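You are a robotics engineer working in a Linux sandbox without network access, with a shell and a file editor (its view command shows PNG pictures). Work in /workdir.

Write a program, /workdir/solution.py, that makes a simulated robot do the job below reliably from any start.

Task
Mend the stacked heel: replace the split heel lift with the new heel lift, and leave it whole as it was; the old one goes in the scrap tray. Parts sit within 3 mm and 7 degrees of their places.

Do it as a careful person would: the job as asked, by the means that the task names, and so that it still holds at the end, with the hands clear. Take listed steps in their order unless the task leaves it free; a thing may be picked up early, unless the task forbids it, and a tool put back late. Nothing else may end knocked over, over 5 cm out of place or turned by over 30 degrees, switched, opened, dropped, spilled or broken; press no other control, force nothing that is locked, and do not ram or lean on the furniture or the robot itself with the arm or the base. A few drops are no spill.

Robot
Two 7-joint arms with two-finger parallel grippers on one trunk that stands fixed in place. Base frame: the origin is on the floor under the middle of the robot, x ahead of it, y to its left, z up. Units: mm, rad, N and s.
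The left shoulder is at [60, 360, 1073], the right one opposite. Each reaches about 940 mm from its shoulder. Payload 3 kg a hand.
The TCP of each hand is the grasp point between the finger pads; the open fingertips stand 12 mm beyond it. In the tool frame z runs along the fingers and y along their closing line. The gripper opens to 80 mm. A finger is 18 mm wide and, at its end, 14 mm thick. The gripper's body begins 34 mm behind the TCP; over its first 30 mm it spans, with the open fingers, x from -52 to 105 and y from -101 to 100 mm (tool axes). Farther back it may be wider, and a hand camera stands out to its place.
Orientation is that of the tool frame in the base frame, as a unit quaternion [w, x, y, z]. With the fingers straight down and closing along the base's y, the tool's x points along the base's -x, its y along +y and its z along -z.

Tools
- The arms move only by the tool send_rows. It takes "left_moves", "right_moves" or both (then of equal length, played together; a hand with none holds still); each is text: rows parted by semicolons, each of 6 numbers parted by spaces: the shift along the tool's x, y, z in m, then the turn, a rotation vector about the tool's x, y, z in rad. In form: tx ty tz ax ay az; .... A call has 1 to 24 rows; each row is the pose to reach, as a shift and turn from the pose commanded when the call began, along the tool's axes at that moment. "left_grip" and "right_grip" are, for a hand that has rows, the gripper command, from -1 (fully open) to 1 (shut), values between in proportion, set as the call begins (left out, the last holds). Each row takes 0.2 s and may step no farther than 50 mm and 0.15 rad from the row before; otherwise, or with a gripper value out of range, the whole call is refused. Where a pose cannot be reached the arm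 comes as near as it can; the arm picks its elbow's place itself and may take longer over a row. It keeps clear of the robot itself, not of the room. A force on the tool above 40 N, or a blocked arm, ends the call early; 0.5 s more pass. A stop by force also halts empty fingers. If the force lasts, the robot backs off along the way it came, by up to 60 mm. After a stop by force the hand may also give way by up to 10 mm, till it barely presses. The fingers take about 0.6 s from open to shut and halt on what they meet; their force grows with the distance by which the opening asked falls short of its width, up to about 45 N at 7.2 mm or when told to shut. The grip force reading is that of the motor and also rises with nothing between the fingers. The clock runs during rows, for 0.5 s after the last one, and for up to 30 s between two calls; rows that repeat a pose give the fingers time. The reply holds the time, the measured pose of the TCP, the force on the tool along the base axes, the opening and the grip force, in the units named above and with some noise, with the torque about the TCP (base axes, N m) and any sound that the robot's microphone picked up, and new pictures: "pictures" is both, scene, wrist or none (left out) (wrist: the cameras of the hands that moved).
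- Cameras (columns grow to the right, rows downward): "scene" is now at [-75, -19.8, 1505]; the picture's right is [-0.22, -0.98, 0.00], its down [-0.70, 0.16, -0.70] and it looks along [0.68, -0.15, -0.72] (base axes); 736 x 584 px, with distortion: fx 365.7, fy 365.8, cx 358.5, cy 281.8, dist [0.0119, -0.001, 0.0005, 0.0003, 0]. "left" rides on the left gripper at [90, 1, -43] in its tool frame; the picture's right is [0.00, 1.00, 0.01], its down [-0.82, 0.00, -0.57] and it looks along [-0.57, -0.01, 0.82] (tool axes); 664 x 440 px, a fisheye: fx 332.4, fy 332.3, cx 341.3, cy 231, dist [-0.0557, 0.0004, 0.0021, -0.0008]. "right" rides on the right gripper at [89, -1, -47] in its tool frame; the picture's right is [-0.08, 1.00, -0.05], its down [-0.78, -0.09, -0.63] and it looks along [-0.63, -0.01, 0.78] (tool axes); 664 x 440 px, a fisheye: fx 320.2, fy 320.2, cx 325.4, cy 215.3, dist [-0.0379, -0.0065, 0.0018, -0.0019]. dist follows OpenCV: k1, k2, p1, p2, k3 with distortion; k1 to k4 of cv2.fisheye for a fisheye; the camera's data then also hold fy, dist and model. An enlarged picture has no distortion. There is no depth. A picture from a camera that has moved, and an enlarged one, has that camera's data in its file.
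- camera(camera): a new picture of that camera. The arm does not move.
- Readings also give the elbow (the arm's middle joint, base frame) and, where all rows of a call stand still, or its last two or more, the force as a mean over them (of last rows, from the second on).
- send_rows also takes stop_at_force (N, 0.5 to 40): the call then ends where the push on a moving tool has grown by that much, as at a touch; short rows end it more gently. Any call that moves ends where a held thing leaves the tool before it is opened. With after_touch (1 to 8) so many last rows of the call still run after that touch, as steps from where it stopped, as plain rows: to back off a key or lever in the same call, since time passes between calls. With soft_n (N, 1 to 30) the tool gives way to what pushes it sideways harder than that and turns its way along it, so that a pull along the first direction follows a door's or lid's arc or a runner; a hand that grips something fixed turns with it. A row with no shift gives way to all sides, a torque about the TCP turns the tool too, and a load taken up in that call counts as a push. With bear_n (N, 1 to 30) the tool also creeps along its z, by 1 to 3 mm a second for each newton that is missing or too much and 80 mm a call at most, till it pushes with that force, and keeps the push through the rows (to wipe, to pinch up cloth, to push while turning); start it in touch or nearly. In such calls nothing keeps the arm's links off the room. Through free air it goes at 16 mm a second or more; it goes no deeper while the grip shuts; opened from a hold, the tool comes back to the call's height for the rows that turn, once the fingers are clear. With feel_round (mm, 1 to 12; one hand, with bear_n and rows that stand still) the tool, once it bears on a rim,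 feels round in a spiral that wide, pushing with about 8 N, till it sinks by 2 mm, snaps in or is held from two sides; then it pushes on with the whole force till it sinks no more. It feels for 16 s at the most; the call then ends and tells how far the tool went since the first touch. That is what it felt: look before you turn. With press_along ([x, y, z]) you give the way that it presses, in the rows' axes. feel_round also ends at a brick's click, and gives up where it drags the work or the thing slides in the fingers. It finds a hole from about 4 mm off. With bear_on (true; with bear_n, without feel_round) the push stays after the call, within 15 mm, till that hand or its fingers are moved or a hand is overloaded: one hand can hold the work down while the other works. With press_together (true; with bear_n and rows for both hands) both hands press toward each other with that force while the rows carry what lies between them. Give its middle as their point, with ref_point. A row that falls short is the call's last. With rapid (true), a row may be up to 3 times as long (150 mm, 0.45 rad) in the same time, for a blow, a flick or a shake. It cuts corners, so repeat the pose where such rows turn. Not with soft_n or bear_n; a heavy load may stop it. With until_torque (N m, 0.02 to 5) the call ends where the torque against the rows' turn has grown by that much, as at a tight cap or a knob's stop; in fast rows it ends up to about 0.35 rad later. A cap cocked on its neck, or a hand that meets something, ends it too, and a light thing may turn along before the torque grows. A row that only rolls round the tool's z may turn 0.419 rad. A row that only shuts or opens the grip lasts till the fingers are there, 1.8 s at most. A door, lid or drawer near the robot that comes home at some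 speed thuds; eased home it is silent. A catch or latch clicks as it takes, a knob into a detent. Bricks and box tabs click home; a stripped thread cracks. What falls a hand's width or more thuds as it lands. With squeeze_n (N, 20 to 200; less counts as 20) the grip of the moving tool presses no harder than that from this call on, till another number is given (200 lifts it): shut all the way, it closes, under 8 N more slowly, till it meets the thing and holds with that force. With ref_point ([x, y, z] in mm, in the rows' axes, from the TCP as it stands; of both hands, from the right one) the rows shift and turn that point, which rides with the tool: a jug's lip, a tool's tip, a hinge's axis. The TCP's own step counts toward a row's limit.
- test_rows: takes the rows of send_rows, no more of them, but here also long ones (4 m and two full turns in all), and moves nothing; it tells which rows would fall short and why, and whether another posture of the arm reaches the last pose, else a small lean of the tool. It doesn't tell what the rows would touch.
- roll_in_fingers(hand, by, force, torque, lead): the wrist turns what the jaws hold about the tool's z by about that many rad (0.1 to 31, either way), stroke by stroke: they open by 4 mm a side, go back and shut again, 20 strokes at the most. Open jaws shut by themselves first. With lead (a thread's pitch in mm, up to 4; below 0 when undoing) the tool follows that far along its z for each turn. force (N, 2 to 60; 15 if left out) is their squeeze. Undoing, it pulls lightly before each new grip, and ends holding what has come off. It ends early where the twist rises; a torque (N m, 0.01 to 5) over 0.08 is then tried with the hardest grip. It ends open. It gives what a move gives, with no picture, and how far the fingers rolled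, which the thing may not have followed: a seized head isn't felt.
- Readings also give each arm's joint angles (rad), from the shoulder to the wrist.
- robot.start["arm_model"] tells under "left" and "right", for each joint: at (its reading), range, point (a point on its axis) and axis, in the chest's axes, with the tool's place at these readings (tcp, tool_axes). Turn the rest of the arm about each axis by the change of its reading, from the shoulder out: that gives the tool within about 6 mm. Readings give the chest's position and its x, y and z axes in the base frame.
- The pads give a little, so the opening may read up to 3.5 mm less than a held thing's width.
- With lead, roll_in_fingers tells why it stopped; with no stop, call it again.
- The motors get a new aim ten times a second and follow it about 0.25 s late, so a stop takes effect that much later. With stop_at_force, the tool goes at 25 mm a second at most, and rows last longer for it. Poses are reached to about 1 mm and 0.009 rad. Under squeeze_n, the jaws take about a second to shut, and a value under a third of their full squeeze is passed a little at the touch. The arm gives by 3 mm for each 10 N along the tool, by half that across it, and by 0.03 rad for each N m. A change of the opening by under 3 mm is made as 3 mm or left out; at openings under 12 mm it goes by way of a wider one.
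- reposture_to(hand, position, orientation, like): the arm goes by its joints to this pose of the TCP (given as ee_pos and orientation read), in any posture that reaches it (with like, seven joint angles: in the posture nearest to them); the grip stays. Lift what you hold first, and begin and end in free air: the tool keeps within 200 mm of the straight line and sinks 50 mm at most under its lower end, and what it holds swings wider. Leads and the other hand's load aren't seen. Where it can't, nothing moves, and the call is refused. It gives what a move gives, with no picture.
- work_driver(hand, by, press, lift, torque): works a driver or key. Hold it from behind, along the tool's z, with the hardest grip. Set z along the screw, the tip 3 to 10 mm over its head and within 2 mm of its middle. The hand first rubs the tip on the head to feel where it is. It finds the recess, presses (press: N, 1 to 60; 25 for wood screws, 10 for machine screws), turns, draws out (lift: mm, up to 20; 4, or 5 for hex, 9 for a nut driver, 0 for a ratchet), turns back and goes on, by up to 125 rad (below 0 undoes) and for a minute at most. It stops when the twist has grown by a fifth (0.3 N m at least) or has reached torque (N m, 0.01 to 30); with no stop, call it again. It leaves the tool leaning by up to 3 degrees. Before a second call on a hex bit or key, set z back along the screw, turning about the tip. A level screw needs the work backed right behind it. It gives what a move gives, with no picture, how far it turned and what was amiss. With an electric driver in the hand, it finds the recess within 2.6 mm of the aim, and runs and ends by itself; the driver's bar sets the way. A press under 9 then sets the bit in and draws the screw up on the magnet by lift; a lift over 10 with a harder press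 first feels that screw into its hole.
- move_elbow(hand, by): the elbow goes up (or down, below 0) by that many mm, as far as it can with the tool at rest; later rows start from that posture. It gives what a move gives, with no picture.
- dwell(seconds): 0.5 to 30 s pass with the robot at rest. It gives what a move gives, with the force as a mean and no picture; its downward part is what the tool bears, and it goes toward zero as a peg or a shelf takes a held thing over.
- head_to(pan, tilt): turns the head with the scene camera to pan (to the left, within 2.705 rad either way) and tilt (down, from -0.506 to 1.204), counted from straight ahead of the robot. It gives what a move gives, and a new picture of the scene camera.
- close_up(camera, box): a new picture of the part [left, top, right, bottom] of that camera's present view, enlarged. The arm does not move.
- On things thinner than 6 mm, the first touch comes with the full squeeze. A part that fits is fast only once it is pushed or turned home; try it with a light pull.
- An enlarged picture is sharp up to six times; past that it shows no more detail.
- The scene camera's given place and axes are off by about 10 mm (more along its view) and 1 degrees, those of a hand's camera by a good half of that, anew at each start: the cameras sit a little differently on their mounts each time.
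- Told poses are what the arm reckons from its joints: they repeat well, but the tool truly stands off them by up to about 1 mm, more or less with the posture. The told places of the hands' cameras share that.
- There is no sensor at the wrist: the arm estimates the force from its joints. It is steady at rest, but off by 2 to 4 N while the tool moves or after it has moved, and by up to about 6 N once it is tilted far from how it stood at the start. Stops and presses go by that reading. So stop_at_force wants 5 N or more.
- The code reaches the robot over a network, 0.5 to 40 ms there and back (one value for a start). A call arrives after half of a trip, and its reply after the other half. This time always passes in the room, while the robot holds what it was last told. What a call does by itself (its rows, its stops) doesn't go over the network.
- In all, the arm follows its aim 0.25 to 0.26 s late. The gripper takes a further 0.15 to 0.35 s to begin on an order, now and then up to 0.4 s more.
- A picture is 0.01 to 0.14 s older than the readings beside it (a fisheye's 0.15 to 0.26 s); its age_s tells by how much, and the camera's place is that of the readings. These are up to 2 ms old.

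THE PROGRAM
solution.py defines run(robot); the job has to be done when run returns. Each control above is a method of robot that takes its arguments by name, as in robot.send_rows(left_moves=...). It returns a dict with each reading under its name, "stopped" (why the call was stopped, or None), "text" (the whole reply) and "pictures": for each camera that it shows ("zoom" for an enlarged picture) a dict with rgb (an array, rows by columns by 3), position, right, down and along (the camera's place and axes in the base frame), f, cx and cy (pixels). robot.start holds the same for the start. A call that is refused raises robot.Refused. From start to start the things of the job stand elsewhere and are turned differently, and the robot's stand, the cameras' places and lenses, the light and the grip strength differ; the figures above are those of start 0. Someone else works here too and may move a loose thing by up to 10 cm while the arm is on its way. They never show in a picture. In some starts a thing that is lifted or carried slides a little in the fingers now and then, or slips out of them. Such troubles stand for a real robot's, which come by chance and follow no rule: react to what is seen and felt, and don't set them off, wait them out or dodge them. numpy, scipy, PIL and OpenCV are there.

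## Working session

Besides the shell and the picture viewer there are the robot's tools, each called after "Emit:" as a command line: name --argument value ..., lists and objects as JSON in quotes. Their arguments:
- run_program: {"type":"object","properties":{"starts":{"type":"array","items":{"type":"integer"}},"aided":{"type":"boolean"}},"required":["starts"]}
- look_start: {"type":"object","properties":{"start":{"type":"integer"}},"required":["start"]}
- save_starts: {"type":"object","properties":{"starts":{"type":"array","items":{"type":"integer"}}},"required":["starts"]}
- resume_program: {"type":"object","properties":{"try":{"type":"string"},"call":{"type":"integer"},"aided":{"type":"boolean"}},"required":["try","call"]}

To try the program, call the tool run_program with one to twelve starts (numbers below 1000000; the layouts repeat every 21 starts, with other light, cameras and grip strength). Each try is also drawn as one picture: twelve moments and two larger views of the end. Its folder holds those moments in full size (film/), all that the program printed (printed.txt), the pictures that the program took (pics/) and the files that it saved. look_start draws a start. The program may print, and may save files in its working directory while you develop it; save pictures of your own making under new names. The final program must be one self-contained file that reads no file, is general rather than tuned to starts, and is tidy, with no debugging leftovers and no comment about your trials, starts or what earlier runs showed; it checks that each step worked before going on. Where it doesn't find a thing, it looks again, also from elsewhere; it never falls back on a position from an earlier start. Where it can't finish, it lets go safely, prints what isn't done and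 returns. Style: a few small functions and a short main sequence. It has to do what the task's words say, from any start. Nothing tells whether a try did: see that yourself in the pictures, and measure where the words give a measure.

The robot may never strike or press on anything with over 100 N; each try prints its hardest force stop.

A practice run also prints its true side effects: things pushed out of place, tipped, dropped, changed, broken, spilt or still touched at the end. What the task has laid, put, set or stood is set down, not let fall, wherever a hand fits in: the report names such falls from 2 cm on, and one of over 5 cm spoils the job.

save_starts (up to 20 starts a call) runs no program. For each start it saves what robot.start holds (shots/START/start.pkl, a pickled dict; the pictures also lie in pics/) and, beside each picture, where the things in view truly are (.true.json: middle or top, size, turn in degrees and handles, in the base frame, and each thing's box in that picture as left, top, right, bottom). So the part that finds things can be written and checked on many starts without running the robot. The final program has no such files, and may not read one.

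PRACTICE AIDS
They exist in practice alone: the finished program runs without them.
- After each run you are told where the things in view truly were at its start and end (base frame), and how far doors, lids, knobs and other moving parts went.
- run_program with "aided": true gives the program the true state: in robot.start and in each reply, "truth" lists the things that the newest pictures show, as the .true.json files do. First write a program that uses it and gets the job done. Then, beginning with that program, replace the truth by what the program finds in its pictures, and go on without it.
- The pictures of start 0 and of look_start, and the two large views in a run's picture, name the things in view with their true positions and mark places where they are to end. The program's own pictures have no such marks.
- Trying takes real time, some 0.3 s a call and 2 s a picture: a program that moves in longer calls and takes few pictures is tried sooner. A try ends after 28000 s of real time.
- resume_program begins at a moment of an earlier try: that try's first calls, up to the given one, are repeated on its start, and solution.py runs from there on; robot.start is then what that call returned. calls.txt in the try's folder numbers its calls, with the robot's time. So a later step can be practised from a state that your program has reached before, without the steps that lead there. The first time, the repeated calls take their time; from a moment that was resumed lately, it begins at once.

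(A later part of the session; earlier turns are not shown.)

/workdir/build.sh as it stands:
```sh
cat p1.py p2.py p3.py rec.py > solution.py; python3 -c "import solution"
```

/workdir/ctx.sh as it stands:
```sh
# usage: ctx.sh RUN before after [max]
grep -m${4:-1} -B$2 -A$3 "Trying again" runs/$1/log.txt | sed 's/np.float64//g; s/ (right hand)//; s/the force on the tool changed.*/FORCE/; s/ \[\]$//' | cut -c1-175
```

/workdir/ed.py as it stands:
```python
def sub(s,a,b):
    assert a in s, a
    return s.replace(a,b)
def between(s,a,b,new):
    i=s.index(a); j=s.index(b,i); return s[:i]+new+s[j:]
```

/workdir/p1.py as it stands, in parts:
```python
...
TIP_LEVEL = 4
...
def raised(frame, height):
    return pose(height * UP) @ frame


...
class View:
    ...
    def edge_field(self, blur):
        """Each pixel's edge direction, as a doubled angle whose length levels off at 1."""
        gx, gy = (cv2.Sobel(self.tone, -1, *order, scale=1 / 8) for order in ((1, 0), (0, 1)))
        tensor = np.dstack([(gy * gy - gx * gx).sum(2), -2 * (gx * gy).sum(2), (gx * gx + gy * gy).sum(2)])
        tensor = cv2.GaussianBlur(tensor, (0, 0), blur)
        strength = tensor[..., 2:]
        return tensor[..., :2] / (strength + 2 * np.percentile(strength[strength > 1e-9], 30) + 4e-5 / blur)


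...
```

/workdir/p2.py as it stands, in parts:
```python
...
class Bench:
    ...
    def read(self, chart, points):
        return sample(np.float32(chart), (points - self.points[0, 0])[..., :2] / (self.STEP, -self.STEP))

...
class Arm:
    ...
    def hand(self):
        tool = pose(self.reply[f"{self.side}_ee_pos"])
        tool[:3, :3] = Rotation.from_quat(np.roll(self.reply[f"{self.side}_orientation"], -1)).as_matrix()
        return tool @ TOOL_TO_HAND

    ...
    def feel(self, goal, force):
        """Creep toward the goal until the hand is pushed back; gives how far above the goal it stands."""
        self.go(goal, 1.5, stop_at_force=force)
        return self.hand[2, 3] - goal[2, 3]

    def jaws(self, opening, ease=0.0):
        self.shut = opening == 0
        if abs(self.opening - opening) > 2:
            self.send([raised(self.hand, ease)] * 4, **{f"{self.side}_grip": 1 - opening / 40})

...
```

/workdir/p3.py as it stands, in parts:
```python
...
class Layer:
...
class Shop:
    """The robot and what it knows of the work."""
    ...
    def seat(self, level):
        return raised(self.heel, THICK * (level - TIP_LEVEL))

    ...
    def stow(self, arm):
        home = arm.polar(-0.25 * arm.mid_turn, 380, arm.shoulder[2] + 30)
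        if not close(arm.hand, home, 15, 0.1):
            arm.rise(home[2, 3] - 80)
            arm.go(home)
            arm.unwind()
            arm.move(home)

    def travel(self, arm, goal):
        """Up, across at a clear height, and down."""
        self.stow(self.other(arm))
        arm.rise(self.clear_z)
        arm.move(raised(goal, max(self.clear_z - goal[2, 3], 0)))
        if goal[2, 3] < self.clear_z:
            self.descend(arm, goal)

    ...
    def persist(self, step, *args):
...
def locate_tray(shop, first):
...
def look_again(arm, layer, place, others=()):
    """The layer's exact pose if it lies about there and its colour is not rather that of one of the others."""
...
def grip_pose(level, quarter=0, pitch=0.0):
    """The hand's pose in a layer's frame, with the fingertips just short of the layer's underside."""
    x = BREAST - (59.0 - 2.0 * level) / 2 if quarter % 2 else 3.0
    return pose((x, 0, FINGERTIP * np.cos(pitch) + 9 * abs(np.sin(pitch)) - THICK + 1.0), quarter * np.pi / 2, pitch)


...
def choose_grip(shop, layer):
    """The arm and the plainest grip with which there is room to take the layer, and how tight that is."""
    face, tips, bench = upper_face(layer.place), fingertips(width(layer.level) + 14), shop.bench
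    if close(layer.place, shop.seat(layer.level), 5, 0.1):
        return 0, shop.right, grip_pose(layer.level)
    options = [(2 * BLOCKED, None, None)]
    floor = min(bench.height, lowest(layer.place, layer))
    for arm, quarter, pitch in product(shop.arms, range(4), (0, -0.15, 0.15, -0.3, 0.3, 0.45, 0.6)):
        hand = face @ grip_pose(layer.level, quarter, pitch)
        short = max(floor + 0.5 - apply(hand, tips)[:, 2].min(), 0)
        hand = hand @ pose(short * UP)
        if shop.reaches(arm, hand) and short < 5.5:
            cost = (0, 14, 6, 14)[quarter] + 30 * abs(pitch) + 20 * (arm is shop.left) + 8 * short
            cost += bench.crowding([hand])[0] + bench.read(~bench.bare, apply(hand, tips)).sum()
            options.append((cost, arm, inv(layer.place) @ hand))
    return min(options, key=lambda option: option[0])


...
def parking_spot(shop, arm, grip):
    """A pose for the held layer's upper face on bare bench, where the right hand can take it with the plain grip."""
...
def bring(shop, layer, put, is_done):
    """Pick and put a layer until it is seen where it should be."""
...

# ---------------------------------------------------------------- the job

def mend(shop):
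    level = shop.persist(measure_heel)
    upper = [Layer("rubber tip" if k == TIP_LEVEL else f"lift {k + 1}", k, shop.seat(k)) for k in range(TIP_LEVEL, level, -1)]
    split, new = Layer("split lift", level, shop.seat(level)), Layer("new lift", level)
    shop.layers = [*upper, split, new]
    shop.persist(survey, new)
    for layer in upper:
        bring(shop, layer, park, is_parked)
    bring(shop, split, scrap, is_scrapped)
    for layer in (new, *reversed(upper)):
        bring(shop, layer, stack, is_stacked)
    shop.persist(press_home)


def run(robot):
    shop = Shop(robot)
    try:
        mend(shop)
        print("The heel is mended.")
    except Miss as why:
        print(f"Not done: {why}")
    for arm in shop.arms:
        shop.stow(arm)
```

```bash
cd /workdir && ls runs/020_start7 && python3 - <<'E'
import pickle
log=pickle.load(open('runs/020_start7/log.pkl','rb'))
for n,_,kw,r in log:
    if 302<r.get('t',0)<309:
        print(n,{k:str(v)[:120] for k,v in kw.items()}); print(r['text'][:900]); print()
for n,_,kw,r in log:
    if 'truth' in r and r['truth'] and n=='close_up':
        last=r['truth']
    if r.get('t',0)>304: break
for x in last: print({k:x[k] for k in x if k in('name','middle','top','size')})
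E
grep -n "calib\|front" runs/020_start7/log.txt | cut -c1-200
```

```text
calls.txt
film
film.png
log.pkl
log.txt
pics
printed.txt
solution.py
send_rows {'stop_at_force': '10', 'right_moves': '0.00022 -0.00008 0.00905 0.00017 0.00088 0.00009; 0.00043 -0.00016 0.01811 0.00033 0.00176 0.00019; 0.00065 -0.00024 0.0'}
t: 303.0
left_ee_pos: [432.6, 434.3, 1102.4]
left_orientation: [0.0, -0.098, 0.995, 0.002]
left_force: [-0.4, -1.6, 0.0]
left_moment: [0.11, -0.09, 0.08]
left_grip_width: 79.9
left_grip_force: 0.0
left_joint angles: [0.11, -0.565, -0.269, 2.52, -0.159, 1.175, 0.14]
left_elbow: [-39.0, 393.1, 1381.9]
right_ee_pos: [548.1, -263.9, 740.4]
right_orientation: [-0.003, 0.605, 0.797, 0.0]
right_force: [0.2, -1.4, 1.4]
right_moment: [0.18, 0.01, 0.11]
right_grip_width: 69.1
right_grip_force: 0.1
right_joint angles: [0.171, 0.55, 0.017, 2.342, -0.016, 0.253, 1.501]
right_elbow: [292.1, -318.0, 1299.1]
right joints allow a turn about the tool's z of: [1.396, -5.934]
chest position: [0.1, 0.0, 1073.0]
chest axes: [[1.0, 0.0, 0.0], [0.0, 1.0, 0.0], [0.0, 0.0, 1.0]]
head pan, tilt: [-0.311, 0.693]

send_rows {'stop_at_force': '8', 'right_moves': '-0.00010 0.00003 0.00149 -0.00036 -0.00048 -0.00002; -0.00019 0.00006 0.00299 -0.00073 -0.00096 -0.00004; -0.00029 0.000'}
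t: 306.0
left_ee_pos: [432.6, 434.3, 1102.4]
left_orientation: [0.0, -0.098, 0.995, 0.002]
left_force: [-0.4, -2.7, 0.5]
left_moment: [0.2, -0.08, 0.1]
left_grip_width: 79.9
left_grip_force: 0.1
left_joint angles: [0.11, -0.565, -0.269, 2.52, -0.159, 1.175, 0.14]
left_elbow: [-39.0, 393.1, 1381.9]
right_ee_pos: [548.9, -265.4, 724.9]
right_orientation: [0.0, 0.605, 0.796, 0.002]
right_force: [-0.7, -1.1, 1.0]
right_moment: [0.05, -0.12, 0.09]
right_grip_width: 69.1
right_grip_force: 0.0
right_joint angles: [0.178, 0.595, 0.01, 2.327, -0.017, 0.216, 1.501]
right_elbow: [301.0, -315.9, 1288.9]
right joints allow a turn about the tool's z of: [1.396, -5.934]
chest position: [0.1, 0.0, 1073.0]
chest axes: [[1.0, 0.0, 0.0], [0.0, 1.0, 0.0], [0.0, 0.0, 1.0]]
head pan, tilt: [-0.311, 0.693]

send_rows {'right_grip': '1.0', 'right_moves': '0.00000 0.00000 -0.00000 -0.00000 -0.00000 0.00000; 0.00000 0.00000 -0.00000 -0.00000 -0.00000 0.00000; 0.00000 0.00000 '}
t: 306.9
left_ee_pos: [432.7, 434.3, 1102.3]
left_orientation: [0.0, -0.098, 0.995, 0.002]
left_force: [-0.4, -2.6, 0.3]
left_mean force: [-0.32, -2.73, 0.51]
left_moment: [0.19, -0.09, 0.1]
left_grip_width: 79.9
left_grip_force: 0.1
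left_joint angles: [0.11, -0.565, -0.269, 2.52, -0.159, 1.175, 0.14]
left_elbow: [-39.0, 393.1, 1381.9]
right_ee_pos: [548.3, -265.6, 725.0]
right_orientation: [0.0, 0.605, 0.796, 0.0]
right_force: [-0.3, -1.4, -0.1]
right_mean force: [-1.33, -1.36, 2.38]
right_moment: [0.19, -0.07, 0.11]
right_grip_width: 63.4
right_grip_force: 0.1
right_joint angles: [0.18, 0.593, 0.009, 2.328, -0.017, 0.218, 1.504]
right_elbow: [301.0, -315.9, 1288.9]
right joints allow a turn about the tool's z of: [1.396, -5.934]
chest position: [0.1, 0.0, 1073.0]
chest axes: [[1.0, 0.0, 0.0], [0.0, 1.0, 0.0], [0.0, 0.0, 1.0]]
head pan, tilt: [-0.311, 0.693]
stops so far: 1, the hardest

send_rows {'right_grip': '-1.0', 'right_moves': '0.00000 -0.00000 0.00000 -0.00000 -0.00000 0.00000; 0.00000 -0.00000 0.00000 -0.00000 -0.00000 0.00000; 0.00000 -0.00000'}
t: 308.2
left_ee_pos: [432.6, 434.3, 1102.4]
left_orientation: [0.0, -0.098, 0.995, 0.002]
left_force: [-0.5, -2.7, 0.3]
left_mean force: [-0.46, -2.61, 0.29]
left_moment: [0.19, -0.08, 0.1]
left_grip_width: 79.9
left_grip_force: 0.0
left_joint angles: [0.11, -0.565, -0.269, 2.52, -0.159, 1.175, 0.14]
left_elbow: [-39.0, 393.1, 1381.9]
right_ee_pos: [548.3, -265.6, 725.0]
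right_orientation: [0.0, 0.605, 0.796, 0.0]
right_force: [-0.3, -1.4, -0.2]
right_mean force: [-0.32, -1.32, -0.16]
right_moment: [0.19, -0.05, 0.12]
right_grip_width: 79.9
right_grip_force: 0.2
right_joint angles: [0.18, 0.593, 0.009, 2.328, -0.017, 0.218, 1.504]
right_elbow: [301.0, -315.9, 1288.9]
right joints allow a turn about the tool's z of: [1.396, -5.934]
chest position: [0.1, 0.0, 1073.0]
chest axes: [[1.0, 0.0, 0.0], [0.0, 1.0, 0.0], [0.0, 0.0, 1.0]]
head pan, tilt: [-0.311, 0.693]
stops so far: 1, the hardes

{'name': 'heel lift', 'size': [59.0, 58.0, 10.0]}
{'name': 'new heel lift', 'size': [57.0, 55.0, 10.0]}
{'name': 'heel lift', 'size': [55.0, 53.0, 10.0]}
{'name': 'heel lift', 'size': [53.0, 50.0, 10.0]}
{'name': 'rubber heel tip', 'size': [51.0, 48.0, 10.0]}
{'name': 'split heel lift', 'size': [57.0, 55.0, 10.0]}
{'name': 'heel scrap', 'top': [616.0, -579.0, 716.0], 'size': [119.0, 99.0]}
{'name': 'scooter battery', 'size': [152.0, 88.0, 103.0]}
{'name': 'mobile phone', 'size': [70.0, 145.0, 8.0]}
{'name': 'lift rest', 'size': [90.0, 75.0, 14.0]}
{'name': 'scrap tray', 'size': [125.0, 105.0, 26.0]}
{'name': 'red lead'}
{'name': 'black lead'}
{'name': 'coin', 'size': [28.0, 27.0, 3.0]}
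{'name': 'rechargeable cell', 'size': [14.0, 14.0, 50.0]}
{'name': 'cordless clothes steamer', 'size': [68.0, 117.0, 175.0]}
18:# calib None [5.6161e+00 3.5961e+00 1.6596e+00 8.0000e-04 4.8000e-03 4.7000e-03] [661.2 -348.9 871.4 | -96.5 0.0 0.0] 0.68
26:# calib None [5.9462e+00 1.4617e+00 4.4879e+00 9.0000e-04 4.7000e-03 4.7000e-03] [661.2 -348.9 867.8 | -96.5 0.0 0.0] 0.68
32:# front (array([ 0.99357188, -0.11320321,  0.        ]), np.float64(509.2129131571101)) 187.24256306886667
```

```bash
cd /workdir && for s in 3 5 7 14 15 17 18 4; do echo "== $s"; grep "# carry" runs/020_start$s/log.txt | cut -c1-150 | head -9; done
```

```text
== 3
# carry [187, 187, 187, 187, 187, 187, 187, 187, 187, 187]
# carry [187, 187, 187, 187, 187, 187, 187, 187]
# carry [187, 187, 187, 187, 187, 187, 187, 187]
# carry [187, 187, 187, 187, 187, 187, 187, 187, 187, 185, 185, 182, 174, 174, 174, 174]
# carry [185, 185, 184, 184, 184, 185, 185, 187, 187, 187, 187, 187, 187, 187, 187, 187]
# carry [186, 186, 187, 187, 187, 187, 187, 187, 187]
# carry [187, 187, 187, 187, 187, 187, 187, 187, 187]
# carry [187, 187, 187, 187, 187, 187, 187, 187, 187, 187, 187]
== 5
# carry [187, 187, 187, 187, 187, 187, 187, 187, 179, 179]
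# carry [187, 187, 187, 187, 187, 187, 187, 187]
# carry [187, 187, 187, 187, 187, 185, 179, 179, 179, 55, 55, 55]
# carry [187, 187, 187, 187, 187, 187, 187, 187, 187, 187, 187, 187, 187]
# carry [179, 179, 179, 179, 179, 179, 179, 179, 179, 179, 187, 187, 187, 187, 187, 187]
# carry [55, 55, 55, 107, 179, 179, 179, 185, 187, 187, 187, 187, 187]
# carry [187, 187, 187, 187, 187, 187, 187, 187, 187]
# carry [179, 179, 179, 187, 187, 187, 187, 187, 187, 187]
== 7
# carry [187, 187, 187, 187, 187, 186, 177, 126]
# carry [187, 187, 187, 187, 187, 185, 89, 89, 89, 75, 75, 75]
# carry [187, 187, 187, 187, 187, 187, 185, 86, 86]
# carry [187, 187, 187, 187, 187, 187, 187, 187, 187, 187, 187, 187]
# carry [126, 126, 126, 126, 126, 114, 114, 114, 114, 114, 145, 171, 182, 187, 187, 187, 187]
# carry [86, 86, 140, 187, 187, 187, 187, 187, 187]
# carry [75, 75, 75, 89, 89, 89, 184, 187, 187, 187, 187, 187]
# carry [126, 126, 185, 187, 187, 187, 187, 187, 187]
== 14
# carry [187, 187, 187, 187, 187, 187, 187, 187, 180, 180]
# carry [187, 187, 187, 187, 187, 187, 187, 185]
# carry [187, 187, 187, 187, 187, 187, 179, 162, 55, 55]
# carry [187, 187, 187, 187, 187, 187, 187, 187, 187, 187, 187, 187, 187, 187, 187, 187]
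# carry [138, 138, 126, 102, 93, 93]
# carry [102, 102, 114, 138, 138, 138, 138, 138, 138, 138, 138, 179, 179, 179, 179, 187, 187, 187, 187, 187]
# carry [55, 55, 55, 179, 179, 187, 187, 187, 187, 187, 187]
# carry [187, 187, 187, 187, 187, 187, 187, 187]
# carry [187, 187, 187, 187, 187, 187, 187, 187, 187, 187, 187, 187]
== 15
# carry [187, 187, 187, 187, 187, 187, 185, 185]
# carry [187, 187, 187, 187, 187, 187, 179, 179, 179, 156]
# carry [187, 187, 187, 187, 187, 186, 179, 66, 66, 55, 55]
# carry [187, 187, 187, 187, 187, 179, 179, 179, 174, 174, 174, 174, 174, 174, 174]
# carry [179, 179, 179, 140, 140, 140, 185, 185, 185, 187, 187, 187, 187, 187, 187, 187, 187, 187]
# carry [55, 55, 66, 66, 66, 180, 186, 187, 187, 187, 187, 187]
# carry [140, 140, 180, 180, 187, 187, 187, 187, 187, 187, 187]
# carry [179, 179, 187, 187, 187, 187, 187, 187, 187]
== 17
# carry [187, 187, 187, 187, 187, 187, 179, 179, 179, 179]
# carry [187, 187, 187, 187, 187, 179, 179, 179, 89, 89, 66, 55, 55]
# carry [187, 187, 187, 187, 187, 187, 187, 179, 179]
# carry [187, 187, 187, 187, 187, 187, 187, 187, 187, 187, 187, 187, 187, 187, 187]
# carry [187, 187, 187, 187, 187, 187, 187, 187, 187, 187]
# carry [138, 138, 138, 138, 138, 126, 126, 126, 180, 180, 180, 180, 180, 187, 187, 187, 187, 187]
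# carry [55, 55, 55, 55, 124, 187, 187, 187, 187, 187, 187]
# carry [55, 55, 55, 89, 89, 100, 179, 179, 187, 187, 187, 187, 187, 187]
# carry [179, 179, 179, 179, 179, 187, 187, 187, 187, 187]
== 18
# carry [187, 187, 187, 187, 187, 187, 162, 150]
# carry [187, 187, 187, 187, 187, 186, 147, 147, 147, 147, 147]
# carry [187, 187, 187, 187, 187, 187, 185, 111, 111]
# carry [187, 187, 187, 187, 187, 187, 187, 187, 187, 187, 187, 187, 187]
# carry [179, 178, 178, 166, 142]
# carry [114, 114, 123, 123, 125, 123, 123, 89, 89, 89, 125, 186, 187, 187, 187, 187]
# carry [112, 112, 114, 119, 123, 89, 89, 89, 89, 89, 125, 186, 187, 187, 187, 187]
# carry [111, 111, 179, 187, 187, 187, 187, 187, 187]
# carry [114, 114, 114, 138, 147, 147, 186, 187, 187, 187, 187, 187]
== 4
# carry [187, 187, 187, 187, 187, 187, 144, 131]
# carry [187, 187, 187, 187, 187, 128, 89, 89, 89, 89, 89]
# carry [187, 187, 187, 187, 187, 187, 185, 134, 134]
# carry [187, 187, 187, 187, 187, 187, 187, 187, 187, 185, 185, 185, 174, 174]
# carry [179, 179, 179, 126, 114, 108]
# carry [114, 114, 126, 138, 138, 138, 138, 138, 138, 101, 89, 89, 89, 126, 186, 187, 187, 187, 187]
# carry [134, 134, 185, 187, 187, 187, 187, 187, 187]
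# carry [89, 89, 89, 89, 89, 89, 127, 187, 187, 187, 187, 187]
# carry [127, 127, 185, 187, 187, 187, 187, 187, 187]
```

```bash
cd /workdir && sh ctx.sh 020_start14 7 3 2; echo; grep -c . runs/020_start18/log.txt; grep "Trying" runs/020_start1[78]/log.txt
```

```text
# again rubber tip 0.85 [746.0 -250.9 867.0 | -87.7 0.0 0.0] 0.01 0.0
# right 111.4 [746.1 -253.9 870.0 | -87.7 0.0 0.0] -> [746.3 -253.6 869.9 | -87.7 0.3 -0.4] [-0.6, -0.4, 0.6] 64.0 0.0 
# right 113.1 [746.3 -253.6 869.9 | -87.7 0.3 -0.4] -> [746.7 -253.8 870.0 | -87.7 0.2 -0.3] [0.5, 0.6, 0.2] 46.4 34.1 
# right 114.8 [746.7 -253.8 887.8 | -87.7 0.2 -0.3] -> [746.2 -253.8 887.9 | -87.7 0.2 -0.3] [0.7, -0.8, -2.2] 46.4 34.2  ['heard: pop']
# cost 4.0 of 1253 there is no free spot on the bench
# carry [187, 187, 187, 187, 187, 187, 187, 187, 180, 180]
# right 116.6 [710.7 -90.1 891.4 | -63.2 0.2 -0.3] -> [730.4 -179.1 898.7 | -76.6 -0.3 -0.4] [-0.5, -1.0, -2.9] 6.8 0.1 stopped in row 5: the held thing left the tool; the com
Trying again: the right hand did not arrive (stopped in row 5: the held thing left the tool; the commanded pose is now the measured one)
# right 118.5 [730.4 -179.1 898.7 | -76.6 -0.3 -0.4] -> [730.4 -178.8 898.8 | -76.5 -0.3 -0.4] [-0.3, -1.3, -2.2] 79.9 0.0 
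# right 119.7 [730.4 -178.8 926.8 | -76.5 -0.3 -0.4] -> [729.8 -178.7 926.7 | -76.5 -0.3 -0.4] [1.1, -1.5, -2.0] 79.9 0.1 
# right 123.6 [676.2 -137.6 986.8 | 19.8 20.1 0.0] -> [676.6 -138.0 987.0 | 19.6 19.9 -0.2] [0.9, 0.3, -2.8] 79.9 0.1 
--
# right 143.0 [746.2 -253.3 860.4 | -87.6 0.0 0.0] -> [745.8 -253.6 861.3 | -87.5 0.2 0.0] [0.3, 0.6, -1.8] 65.9 0.0 
# right 144.7 [745.8 -253.6 861.3 | -87.5 0.2 0.0] -> [746.3 -253.9 860.8 | -87.6 -0.2 -0.0] [1.1, -0.7, -0.3] 48.9 33.7 
# right 146.8 [746.3 -253.9 888.2 | -87.6 -0.2 -0.0] -> [746.0 -253.7 888.0 | -87.6 -0.2 -0.0] [0.4, 0.6, -1.5] 48.9 34.3 
# cost 5.0 of 938 there is no free spot on the bench
# carry [187, 187, 187, 187, 187, 187, 187, 185]
# right 150.0 [687.2 -139.2 896.7 | -23.3 -0.2 -0.0] -> [687.6 -139.0 897.7 | -23.5 -0.1 0.1] [0.4, 1.4, -2.5] 48.9 33.9 
# right 151.4 [687.2 -139.2 760.2 | -23.3 -0.2 -0.0] -> [687.5 -139.2 871.7 | -23.2 -0.0 0.0] [-1.3, 1.0, -0.3] 15.7 0.0 stopped in row 3: the held thing left the tool; the co
Trying again: the right hand did not get down to its goal
# right 153.5 [687.5 -139.2 871.7 | -23.2 -0.0 0.0] -> [687.5 -139.3 871.6 | -23.2 -0.0 0.0] [-1.4, 1.0, -0.2] 79.9 0.1 
# right 155.0 [687.5 -139.3 926.8 | -23.2 -0.0 0.0] -> [687.3 -139.3 926.9 | -23.2 -0.0 0.0] [0.5, -0.7, -1.2] 79.9 0.0 
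# right 157.7 [624.1 -102.7 986.8 | 24.5 20.1 -0.0] -> [624.7 -103.1 986.7 | 24.6 20.0 0.2] [-0.1, 1.1, -1.4] 79.9 0.0 

291
runs/020_start17/log.txt:Trying again: the right hand did not arrive (stopped in row 11 (right hand): the held thing left the tool; the commanded pose is now the measured one)
runs/020_start17/log.txt:Trying again: the lift 3 does not lie as expected
runs/020_start18/log.txt:Trying again: the right hand did not arrive (stopped in row 4 (right hand): the held thing left the tool; the commanded pose is now the measured one)
```

```bash
cd /workdir
python3 - <<'E'
from ed import *
s=open('p1.py').read()
s=sub(s,"""        return tensor[..., :2] / (strength + 2 * np.percentile(strength[strength > 1e-9], 30) + 4e-5 / blur)""",
"""        grain = np.percentile(np.r_[strength[strength > 1e-9], 0], 30)
        return tensor[..., :2] / (strength + np.float32(2 * grain + 4e-5 / blur))""")
open('p1.py','w').write(s)
s=open('p3.py').read()
s=sub(s,"short = max(floor + 0.5 - apply","short = max(floor + 1.5 - apply")
s=sub(s,"and short < 5.5:","and short < 6:")
s=between(s,"def mend(shop):","\0END" if False else "def run(robot):",'''def check_scrap(shop, layer):
    """See that the layer still lies in the tray, and put it back if not."""
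    locate_tray(shop, [shop.tray[:3, 3]])
    shop.last_spot, layer.place = layer.place[:3, 3], look_again(shop.right, layer, layer.place)
    bring(shop, layer, scrap, is_scrapped)


def leave(shop):
    """Lower what is still held until it bears, let go of it, and take both hands out of the way."""
    arm = shop.holder
    if arm:
        with suppress(Miss):
            shop.travel(arm, raised(parking_spot(shop, arm, grip_pose(0)), 40))
        arm.feel(raised(arm.hand, shop.bench.height - arm.hand[2, 3]), 8)
        arm.jaws(80, 1.5)
    for arm in shop.arms:
        with suppress(Miss):
            shop.stow(arm)


# ---------------------------------------------------------------- the job

def mend(shop):
    level = shop.persist(measure_heel)
    upper = [Layer(f"lift {k + 1}", k, shop.seat(k)) for k in range(level + 1, TIP_LEVEL)]
    upper.append(Layer("rubber tip", TIP_LEVEL, shop.heel))
    split, new = Layer("split lift", level, shop.seat(level)), Layer("new lift", level)
    shop.layers = [*upper, split, new]
    shop.persist(survey, new)
    for layer in reversed(upper):
        bring(shop, layer, park, is_parked)
    bring(shop, split, scrap, is_scrapped)
    for layer in (new, *upper):
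        bring(shop, layer, stack, is_stacked)
    shop.persist(press_home)
    shop.persist(check_scrap, split)


''')
s=s.replace('''# ---------------------------------------------------------------- the job

def check_scrap''','''def check_scrap''')
s=s[:s.index("def run(robot):")]+'''def run(robot):
    shop = Shop(robot)
    try:
        mend(shop)
        print("The heel is mended.")
    except (Miss, robot.Refused) as why:
        print(f"The heel is not mended: {why}")
    finally:
        leave(shop)
'''
open('p3.py','w').write(s)
E
sh build.sh
```

```text
(no output)
```

Emit:
run_program --starts '[21,22,23,27,29,30,31,32,33,34,37,40]' --aided true

```text
start 21: the program ran to its end; ended at 852 s after 377 calls; force stops 0; side effects: none; picture: runs/021_start21/film.png
truly, at the start (base frame, mm): heel lift middle [723.0, -245.0, 820.0], turned -90.0 degrees; new heel lift middle [635.0, -494.0, 730.0], turned 154.0 degrees; heel lift middle [723.0, -247.0, 840.0], turned -90.0 degrees; heel lift middle [723.0, -248.0, 850.0], turned -90.0 degrees; rubber heel tip middle [723.0, -249.0, 860.0], turned -90.0 degrees; split heel lift middle [723.0, -246.0, 830.0], turned -90.0 degrees; heel scrap top [657.0, -7.0, 714.0], turned -113.0 degrees; scrap tray middle [657.0, -7.0, 723.0], turned -113.0 degrees
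truly, at the end (base frame, mm): heel lift middle [722.0, -245.0, 820.0], turned -90.0 degrees; new heel lift middle [723.0, -246.0, 830.0], turned -90.0 degrees; heel lift middle [723.0, -246.0, 840.0], turned -90.0 degrees; heel lift middle [723.0, -248.0, 850.0], turned -90.0 degrees; rubber heel tip middle [723.0, -249.0, 860.0], turned -90.0 degrees; split heel lift middle [665.0, -13.0, 719.0], turned -23.0 degrees; heel scrap top [657.0, -7.0, 714.0], turned -113.0 degrees; lift rest middle [642.0, -494.0, 717.0], turned -124.0 degrees
truly, parts that move: battery charger switch slides from 0 (shut) to 14 (open) mm: 0 at the start, 0 to 0 on the way, 0 at the end; cell charger lid turns from 0 (shut) to 105 (open) degrees: 95.5 at the start, 95.5 to 95.5 on the way, 95.5 at the end; bobble remover power slides from 0 (shut) to 14 (open) mm: -0 at the start, -0 to -0 on the way, -0 at the end; cordless clothes steamer power slides from 0 (shut) to 14 (open) mm: 0 at the start, 0 to 0 on the way, 0 at the end
T: the right hand  row 9 (right hand): the held thing left the tool; the commanded po
T: the right hand  row 6 (right hand): the held thing left the tool; the commanded po
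T: the lift 3 had to be drawn into the open first
T: a finger met something beside the lift 3
T: a finger met something beside the lift 3
T: the lift 3 had to be drawn into the open first
T: the right hand  row 10 (right hand): the held thing left the tool; the commanded p
T: the lift 4 does not lie as expected
T: the lift 4 does not lie as expected
T: the rubber tip does not lie as expected
The heel is mended.

start 22: the program ran to its end; ended at 422 s after 201 calls; force stops 0; side effects: heel split was dropped, not set down; picture: runs/021_start22/film.png
truly, at the start (base frame, mm): heel lift middle [712.0, -259.0, 825.0], turned -88.0 degrees; new heel lift middle [693.0, -74.0, 734.0], turned 144.0 degrees; heel lift middle [712.0, -261.0, 845.0], turned -88.0 degrees; heel lift middle [712.0, -262.0, 855.0], turned -88.0 degrees; rubber heel tip middle [712.0, -263.0, 865.0], turned -88.0 degrees; split heel lift middle [712.0, -260.0, 835.0], turned -88.0 degrees; heel scrap top [691.0, -571.0, 719.0], turned -91.0 degrees; lift rest middle [694.0, -50.0, 722.0], turned -118.0 degrees
truly, at the end (base frame, mm): heel lift middle [712.0, -259.0, 825.0], turned -87.0 degrees; new heel lift middle [712.0, -260.0, 835.0], turned -88.0 degrees; heel lift middle [712.0, -261.0, 845.0], turned -87.0 degrees; heel lift middle [713.0, -262.0, 855.0], turned -88.0 degrees; rubber heel tip middle [712.0, -263.0, 865.0], turned -88.0 degrees; split heel lift middle [678.0, -571.0, 724.0], turned 44.0 degrees; heel scrap top [691.0, -571.0, 719.0], turned -91.0 degrees
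truly, parts that move: battery charger switch slides from 0 (shut) to 14 (open) mm: 0 at the start, 0 to 0 on the way, 0 at the end; cell charger lid turns from 0 (shut) to 105 (open) degrees: 99.3 at the start, 99.3 to 99.3 on the way, 99.3 at the end
T: the right hand  row 15 (right hand): the held thing left the tool; the commanded p
The heel is mended.

start 23: the program ran to its end; ended at 441 s after 215 calls; force stops 0; side effects: none; picture: runs/021_start23/film.png
truly, at the start (base frame, mm): heel lift middle [716.0, -337.0, 829.0], turned -93.0 degrees; new heel lift middle [640.0, -563.0, 738.0], turned 75.0 degrees; heel lift middle [716.0, -339.0, 848.0], turned -93.0 degrees; heel lift middle [716.0, -340.0, 858.0], turned -93.0 degrees; rubber heel tip middle [716.0, -341.0, 869.0], turned -93.0 degrees; split heel lift middle [716.0, -338.0, 839.0], turned -93.0 degrees; heel scrap top [666.0, -104.0, 723.0], turned 124.0 degrees; lift rest middle [639.0, -563.0, 726.0], turned 75.0 degrees
truly, at the end (base frame, mm): heel lift middle [716.0, -337.0, 829.0], turned -93.0 degrees; new heel lift middle [716.0, -338.0, 839.0], turned -94.0 degrees; heel lift middle [716.0, -339.0, 848.0], turned -93.0 degrees; heel lift middle [716.0, -340.0, 858.0], turned -93.0 degrees; rubber heel tip middle [716.0, -341.0, 869.0], turned -93.0 degrees; split heel lift middle [661.0, -104.0, 728.0], turned 19.0 degrees; heel scrap top [666.0, -104.0, 723.0], turned 124.0 degrees
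truly, parts that move: battery charger switch slides from 0 (shut) to 14 (open) mm: 0 at the start, 0 to 0 on the way, 0 at the end; cell charger lid turns from 0 (shut) to 105 (open) degrees: 100.5 at the start, 100.5 to 100.5 on the way, 100.5 at the end; cordless clothes steamer power slides from 0 (shut) to 14 (open) mm: 0 at the start, 0 to 0 on the way, 0 at the end; counting money box clear button slides from 0 (shut) to 3 (open) mm: -0 at the start, -0 to -0 on the way, -0 at the end; bobble remover power slides from 0 (shut) to 14 (open) mm: -0 at the start, -0 to -0 on the way, -0 at the end
T: the right hand  row 6 (right hand): the held thing left the tool; the commanded po
The heel is mended.

start 27: the program ran to its end; ended at 111 s after 43 calls; force stops 0; side effects: none; picture: runs/021_start27/film.png
truly, at the start (base frame, mm): heel lift middle [454.0, 780.0, 835.0], turned -6.0 degrees; heel lift middle [456.0, 780.0, 855.0], turned -6.0 degrees; heel lift middle [457.0, 780.0, 865.0], turned -6.0 degrees; rubber heel tip middle [458.0, 780.0, 875.0], turned -6.0 degrees; split heel lift middle [455.0, 780.0, 845.0], turned -6.0 degrees; heel scrap top [765.0, 724.0, 729.0], turned 6.0 degrees
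truly, at the end (base frame, mm): heel lift middle [454.0, 780.0, 835.0], turned -6.0 degrees; heel lift middle [456.0, 780.0, 855.0], turned -6.0 degrees; heel lift middle [457.0, 780.0, 865.0], turned -6.0 degrees; rubber heel tip middle [458.0, 780.0, 875.0], turned -6.0 degrees; split heel lift middle [455.0, 780.0, 845.0], turned -6.0 degrees; heel scrap top [765.0, 724.0, 729.0], turned 6.0 degrees
T: the heel was not found
T: the heel was not found
The heel is not mended: the heel was not found

start 29: the program ran to its end; ended at 418 s after 201 calls; force stops 0; side effects: none; picture: runs/021_start29/film.png
truly, at the start (base frame, mm): heel lift middle [715.0, -250.0, 823.0], turned -88.0 degrees; new heel lift middle [652.0, 114.0, 732.0], turned -45.0 degrees; heel lift middle [715.0, -252.0, 843.0], turned -88.0 degrees; heel lift middle [715.0, -253.0, 853.0], turned -88.0 degrees; rubber heel tip middle [715.0, -254.0, 863.0], turned -88.0 degrees; split heel lift middle [715.0, -251.0, 833.0], turned -88.0 degrees; heel scrap top [690.0, -512.0, 717.0], turned -115.0 degrees; lift rest middle [662.0, 133.0, 720.0], turned -72.0 degrees; mobile phone middle [814.0, 93.0, 717.0], turned -51.0 degrees
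truly, at the end (base frame, mm): heel lift middle [715.0, -250.0, 823.0], turned -88.0 degrees; new heel lift middle [716.0, -251.0, 833.0], turned -88.0 degrees; heel lift middle [715.0, -252.0, 843.0], turned -87.0 degrees; heel lift middle [716.0, -253.0, 853.0], turned -88.0 degrees; rubber heel tip middle [715.0, -254.0, 863.0], turned -88.0 degrees; split heel lift middle [679.0, -537.0, 722.0], turned 66.0 degrees; heel scrap top [690.0, -512.0, 717.0], turned -115.0 degrees
truly, parts that move: battery charger switch slides from 0 (shut) to 14 (open) mm: 0 at the start, 0 to 0 on the way, 0 at the end; cell charger lid turns from 0 (shut) to 105 (open) degrees: 105 at the start, 105 to 105 on the way, 105 at the end; cordless clothes steamer power slides from 0 (shut) to 14 (open) mm: 0 at the start, 0 to 0 on the way, 0 at the end; bobble remover power slides from 0 (shut) to 14 (open) mm: -0 at the start, -0 to -0 on the way, -0 at the end
The heel is mended.

start 30: the program ran to its end; ended at 121 s after 61 calls; force stops 0; side effects: none; picture: runs/021_start30/film.png
truly, at the start (base frame, mm): heel lift middle [312.0, 702.0, 827.0], turned -1.0 degrees; new heel lift middle [-5.0, 638.0, 737.0], turned -25.0 degrees; heel lift middle [314.0, 702.0, 847.0], turned -1.0 degrees; heel lift middle [315.0, 702.0, 857.0], turned -1.0 degrees; rubber heel tip middle [316.0, 702.0, 867.0], turned -1.0 degrees; split heel lift middle [313.0, 702.0, 837.0], turned -1.0 degrees; heel scrap top [551.0, 696.0, 721.0], turned -7.0 degrees
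truly, at the end (base frame, mm): heel lift middle [312.0, 702.0, 827.0], turned -1.0 degrees; new heel lift middle [-5.0, 638.0, 737.0], turned -25.0 degrees; heel lift middle [314.0, 702.0, 847.0], turned -1.0 degrees; heel lift middle [315.0, 702.0, 857.0], turned -1.0 degrees; rubber heel tip middle [316.0, 702.0, 867.0], turned -1.0 degrees; split heel lift middle [313.0, 702.0, 837.0], turned -1.0 degrees; heel scrap top [551.0, 696.0, 721.0], turned -7.0 degrees
T: the heel was not found
T: the heel was not found
The heel is not mended: the heel was not found

start 31: the program ran to its end; ended at 449 s after 210 calls; force stops 0; side effects: none; picture: runs/021_start31/film.png
truly, at the start (base frame, mm): heel lift middle [732.0, -177.0, 827.0], turned -83.0 degrees; new heel lift middle [589.0, 170.0, 736.0], turned -112.0 degrees; heel lift middle [732.0, -178.0, 847.0], turned -83.0 degrees; heel lift middle [732.0, -179.0, 857.0], turned -83.0 degrees; rubber heel tip middle [732.0, -180.0, 867.0], turned -83.0 degrees; split heel lift middle [732.0, -178.0, 837.0], turned -83.0 degrees; heel scrap top [695.0, -419.0, 721.0], turned -95.0 degrees; lift rest middle [589.0, 170.0, 724.0], turned -112.0 degrees; scrap tray middle [695.0, -419.0, 730.0], turned -95.0 degrees
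truly, at the end (base frame, mm): heel lift middle [732.0, -176.0, 827.0], turned -83.0 degrees; new heel lift middle [732.0, -177.0, 837.0], turned -83.0 degrees; heel lift middle [732.0, -179.0, 847.0], turned -83.0 degrees; heel lift middle [732.0, -179.0, 857.0], turned -83.0 degrees; rubber heel tip middle [732.0, -180.0, 867.0], turned -83.0 degrees; split heel lift middle [691.0, -447.0, 726.0], turned 85.0 degrees; heel scrap top [695.0, -419.0, 721.0], turned -95.0 degrees
truly, parts that move: battery charger switch slides from 0 (shut) to 14 (open) mm: 0 at the start, 0 to 0 on the way, 0 at the end; bobble remover power slides from 0 (shut) to 14 (open) mm: -0 at the start, -0 to -0 on the way, -0 at the end; cell charger lid turns from 0 (shut) to 105 (open) degrees: 95.6 at the start, 95.6 to 95.6 on the way, 95.6 at the end
The heel is mended.

start 32: the program ran to its end; ended at 464 s after 222 calls; force stops 0; side effects: none; picture: runs/021_start32/film.png
truly, at the start (base frame, mm): heel lift middle [756.0, -240.0, 834.0], turned -87.0 degrees; new heel lift middle [706.0, 52.0, 743.0], turned 124.0 degrees; heel lift middle [756.0, -242.0, 854.0], turned -87.0 degrees; heel lift middle [756.0, -243.0, 864.0], turned -87.0 degrees; rubber heel tip middle [756.0, -244.0, 874.0], turned -87.0 degrees; split heel lift middle [756.0, -241.0, 844.0], turned -87.0 degrees; heel scrap top [789.0, -497.0, 728.0], turned -84.0 degrees; lift rest middle [712.0, 37.0, 731.0], turned -80.0 degrees
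truly, at the end (base frame, mm): heel lift middle [756.0, -240.0, 834.0], turned -87.0 degrees; new heel lift middle [756.0, -241.0, 844.0], turned -87.0 degrees; heel lift middle [756.0, -242.0, 854.0], turned -87.0 degrees; heel lift middle [756.0, -243.0, 864.0], turned -87.0 degrees; rubber heel tip middle [756.0, -244.0, 874.0], turned -88.0 degrees; split heel lift middle [786.0, -525.0, 733.0], turned 66.0 degrees; heel scrap top [789.0, -497.0, 728.0], turned -84.0 degrees
truly, parts that move: battery charger switch slides from 0 (shut) to 14 (open) mm: 0 at the start, 0 to 0 on the way, 0 at the end; cell charger lid turns from 0 (shut) to 105 (open) degrees: 96.2 at the start, 96.2 to 96.2 on the way, 96.2 at the end; bobble remover power slides from 0 (shut) to 14 (open) mm: 0 at the start, 0 to 0 on the way, 0 at the end
The heel is mended.

start 33: the program ran to its end; ended at 524 s after 249 calls; force stops 0; side effects: none; picture: runs/021_start33/film.png
truly, at the start (base frame, mm): heel lift middle [729.0, -321.0, 833.0], turned -94.0 degrees; new heel lift middle [686.0, -658.0, 743.0], turned -60.0 degrees; heel lift middle [729.0, -323.0, 853.0], turned -94.0 degrees; heel lift middle [729.0, -324.0, 863.0], turned -94.0 degrees; rubber heel tip middle [729.0, -325.0, 873.0], turned -94.0 degrees; split heel lift middle [729.0, -322.0, 843.0], turned -94.0 degrees; heel scrap top [657.0, 37.0, 727.0], turned -100.0 degrees; scrap tray middle [657.0, 37.0, 736.0], turned -100.0 degrees
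truly, at the end (base frame, mm): heel lift middle [729.0, -321.0, 833.0], turned -94.0 degrees; new heel lift middle [728.0, -322.0, 843.0], turned -94.0 degrees; heel lift middle [728.0, -323.0, 853.0], turned -94.0 degrees; heel lift middle [728.0, -324.0, 863.0], turned -94.0 degrees; rubber heel tip middle [729.0, -325.0, 873.0], turned -94.0 degrees; split heel lift middle [654.0, 36.0, 732.0], turned 170.0 degrees; heel scrap top [657.0, 37.0, 727.0], turned -100.0 degrees
truly, parts that move: battery charger switch slides from 0 (shut) to 14 (open) mm: 0 at the start, 0 to 0 on the way, 0 at the end; bobble remover power slides from 0 (shut) to 14 (open) mm: 0 at the start, 0 to 0 on the way, 0 at the end; cell charger lid turns from 0 (shut) to 105 (open) degrees: 96.3 at the start, 96.3 to 96.3 on the way, 96.3 at the end; cordless clothes steamer power slides from 0 (shut) to 14 (open) mm: 0 at the start, 0 to 0 on the way, 0 at the end
T: the right hand  row 7 (right hand): the held thing left the tool; the commanded po
T: the right hand  row 4 (right hand): the held thing left the tool; the commanded po
The heel is mended.

start 34: the program ran to its end; ended at 493 s after 239 calls; force stops 0; side effects: none; picture: runs/021_start34/film.png
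truly, at the start (base frame, mm): heel lift middle [716.0, -283.0, 827.0], turned -91.0 degrees; new heel lift middle [705.0, 116.0, 737.0], turned -53.0 degrees; heel lift middle [716.0, -285.0, 847.0], turned -91.0 degrees; heel lift middle [716.0, -286.0, 857.0], turned -91.0 degrees; rubber heel tip middle [716.0, -287.0, 867.0], turned -91.0 degrees; split heel lift middle [716.0, -284.0, 837.0], turned -91.0 degrees; heel scrap top [628.0, -612.0, 721.0], turned -104.0 degrees; scrap tray middle [628.0, -612.0, 730.0], turned -104.0 degrees
truly, at the end (base frame, mm): heel lift middle [716.0, -283.0, 827.0], turned -91.0 degrees; new heel lift middle [716.0, -283.0, 837.0], turned -91.0 degrees; heel lift middle [716.0, -284.0, 847.0], turned -91.0 degrees; heel lift middle [716.0, -286.0, 857.0], turned -91.0 degrees; rubber heel tip middle [716.0, -287.0, 867.0], turned -91.0 degrees; split heel lift middle [630.0, -614.0, 726.0], turned -14.0 degrees; heel scrap top [628.0, -612.0, 721.0], turned -104.0 degrees
truly, parts that move: battery charger switch slides from 0 (shut) to 14 (open) mm: 0 at the start, 0 to 0 on the way, 0 at the end; cell charger lid turns from 0 (shut) to 105 (open) degrees: 100.7 at the start, 100.7 to 100.7 on the way, 100.7 at the end; punch lever turns from 0 (shut) to 35 (open) degrees: -0 at the start, -0 to -0 on the way, -0 at the end; bobble remover power slides from 0 (shut) to 14 (open) mm: -0 at the start, -0 to -0 on the way, -0 at the end; cordless clothes steamer power slides from 0 (shut) to 14 (open) mm: 0 at the start, 0 to 0 on the way, 0 at the end
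The heel is mended.

start 37: the program ran to its end; ended at 483 s after 240 calls; force stops 0; side effects: none; picture: runs/021_start37/film.png
truly, at the start (base frame, mm): heel lift middle [716.0, -301.0, 836.0], turned -93.0 degrees; new heel lift middle [759.0, 78.0, 746.0], turned 137.0 degrees; heel lift middle [716.0, -303.0, 856.0], turned -93.0 degrees; heel lift middle [716.0, -304.0, 866.0], turned -93.0 degrees; rubber heel tip middle [716.0, -305.0, 876.0], turned -93.0 degrees; split heel lift middle [716.0, -302.0, 846.0], turned -93.0 degrees; heel scrap top [628.0, -550.0, 730.0], turned -70.0 degrees; lift rest middle [750.0, 73.0, 733.0], turned -51.0 degrees; scrap tray middle [628.0, -550.0, 739.0], turned -70.0 degrees; mobile phone middle [816.0, -34.0, 730.0], turned -42.0 degrees
truly, at the end (base frame, mm): heel lift middle [716.0, -301.0, 836.0], turned -93.0 degrees; new heel lift middle [716.0, -302.0, 846.0], turned -93.0 degrees; heel lift middle [716.0, -303.0, 856.0], turned -92.0 degrees; heel lift middle [716.0, -304.0, 866.0], turned -93.0 degrees; rubber heel tip middle [716.0, -305.0, 876.0], turned -94.0 degrees; split heel lift middle [620.0, -552.0, 735.0], turned 20.0 degrees; heel scrap top [628.0, -550.0, 730.0], turned -70.0 degrees; scrap tray middle [628.0, -550.0, 739.0], turned -70.0 degrees
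truly, parts that move: battery charger switch slides from 0 (shut) to 14 (open) mm: 0 at the start, 0 to 0 on the way, 0 at the end; cordless clothes steamer power slides from 0 (shut) to 14 (open) mm: 0 at the start, 0 to 0 on the way, 0 at the end; cell charger lid turns from 0 (shut) to 105 (open) degrees: 105 at the start, 105 to 105 on the way, 105 at the end; bobble remover power slides from 0 (shut) to 14 (open) mm: -0 at the start, -0 to -0 on the way, -0 at the end; punch lever turns from 0 (shut) to 35 (open) degrees: -0 at the start, -0 to -0 on the way, -0 at the end; label printer print button slides from 0 (shut) to 3 (open) mm: -0 at the start, -0 to -0 on the way, -0 at the end
The heel is mended.

start 40: the program ran to its end; ended at 1630 s after 526 calls; force stops 0; side effects: heel lift3 on the floor; picture: runs/021_start40/film.png
truly, at the start (base frame, mm): heel lift middle [751.0, -226.0, 824.0], turned -89.0 degrees; new heel lift middle [703.0, -574.0, 733.0], turned 24.0 degrees; heel lift middle [751.0, -228.0, 844.0], turned -89.0 degrees; heel lift middle [751.0, -229.0, 854.0], turned -89.0 degrees; rubber heel tip middle [751.0, -230.0, 864.0], turned -89.0 degrees; split heel lift middle [751.0, -227.0, 834.0], turned -89.0 degrees; heel scrap top [696.0, 22.0, 718.0], turned -84.0 degrees; scrap tray middle [696.0, 22.0, 727.0], turned -84.0 degrees
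truly, at the end (base frame, mm): heel lift middle [751.0, -226.0, 824.0], turned -89.0 degrees; new heel lift middle [703.0, -574.0, 733.0], turned 24.0 degrees; heel lift middle [479.0, -230.0, -1.0], turned -39.0 degrees; heel lift middle [626.0, -217.0, 719.0], turned -29.0 degrees; rubber heel tip middle [665.0, -130.0, 719.0], turned -65.0 degrees; split heel lift middle [751.0, -227.0, 834.0], turned -89.0 degrees; heel scrap top [696.0, 22.0, 718.0], turned -84.0 degrees
truly, parts that move: battery charger switch slides from 0 (shut) to 14 (open) mm: 0 at the start, 0 to 0 on the way, 0 at the end; bobble remover power slides from 0 (shut) to 14 (open) mm: -0 at the start, -0 to -0 on the way, -0 at the end; cell charger lid turns from 0 (shut) to 105 (open) degrees: 102.1 at the start, 102.1 to 102.1 on the way, 102.1 at the end; cordless clothes steamer power slides from 0 (shut) to 14 (open) mm: 0 at the start, 0 to 0 on the way, 0 at the end
T: the right hand  row 5 (right hand): the held thing left the tool; the commanded po
T: the lift 3 was not found
T: the lift 3 was not found
T: the lift 3 was not found
T: the lift 3 was not found
T: the lift 3 was not found
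T: the lift 3 was not found
T: the lift 3 was not found
T: the lift 3 was not found
T: the lift 3 was not found
T: the lift 3 was not found
T: the lift 3 was not found
T: the lift 3 was not found
T: the lift 3 was not found
The heel is not mended: could not park the lift 3
```

```bash
cd /workdir
sh ctx.sh 021_start40 5 1
```

```text
# right 177.5 [749.4 -233.3 851.9 | -88.9 0.1 -0.2] -> [750.5 -233.3 852.2 | -88.9 0.1 0.2] [1.5, -0.3, 0.3] 51.7 30.0 
# right 180.2 [750.5 -233.3 890.0 | -88.9 0.1 0.2] -> [750.0 -232.5 889.5 | -88.9 0.1 0.1] [-2.4, -1.3, 2.0] 51.7 29.8 
# cost 23.0 of 711 there is no free spot on the bench
# carry [187, 187, 187, 187, 187, 179, 179, 179, 186, 186, 186, 186, 186, 186, 162, 138, 114, 114]
# right 182.4 [615.4 130.4 828.3 | -44.6 0.1 0.2] -> [716.5 -144.4 900.0 | -78.1 0.1 -0.1] [-2.0, -1.1, 2.1] 0.0 13.3 stopped in row 5: the held thing left the tool; the comma
Trying again: the right hand did not arrive (stopped in row 5: the held thing left the tool; the commanded pose is now the measured one)
# right 184.3 [716.5 -144.4 900.0 | -78.1 0.1 -0.1] -> [716.7 -144.6 900.0 | -78.1 0.2 -0.1] [-2.0, -0.8, 1.8] 79.2 0.1  ['heard: thud']
```

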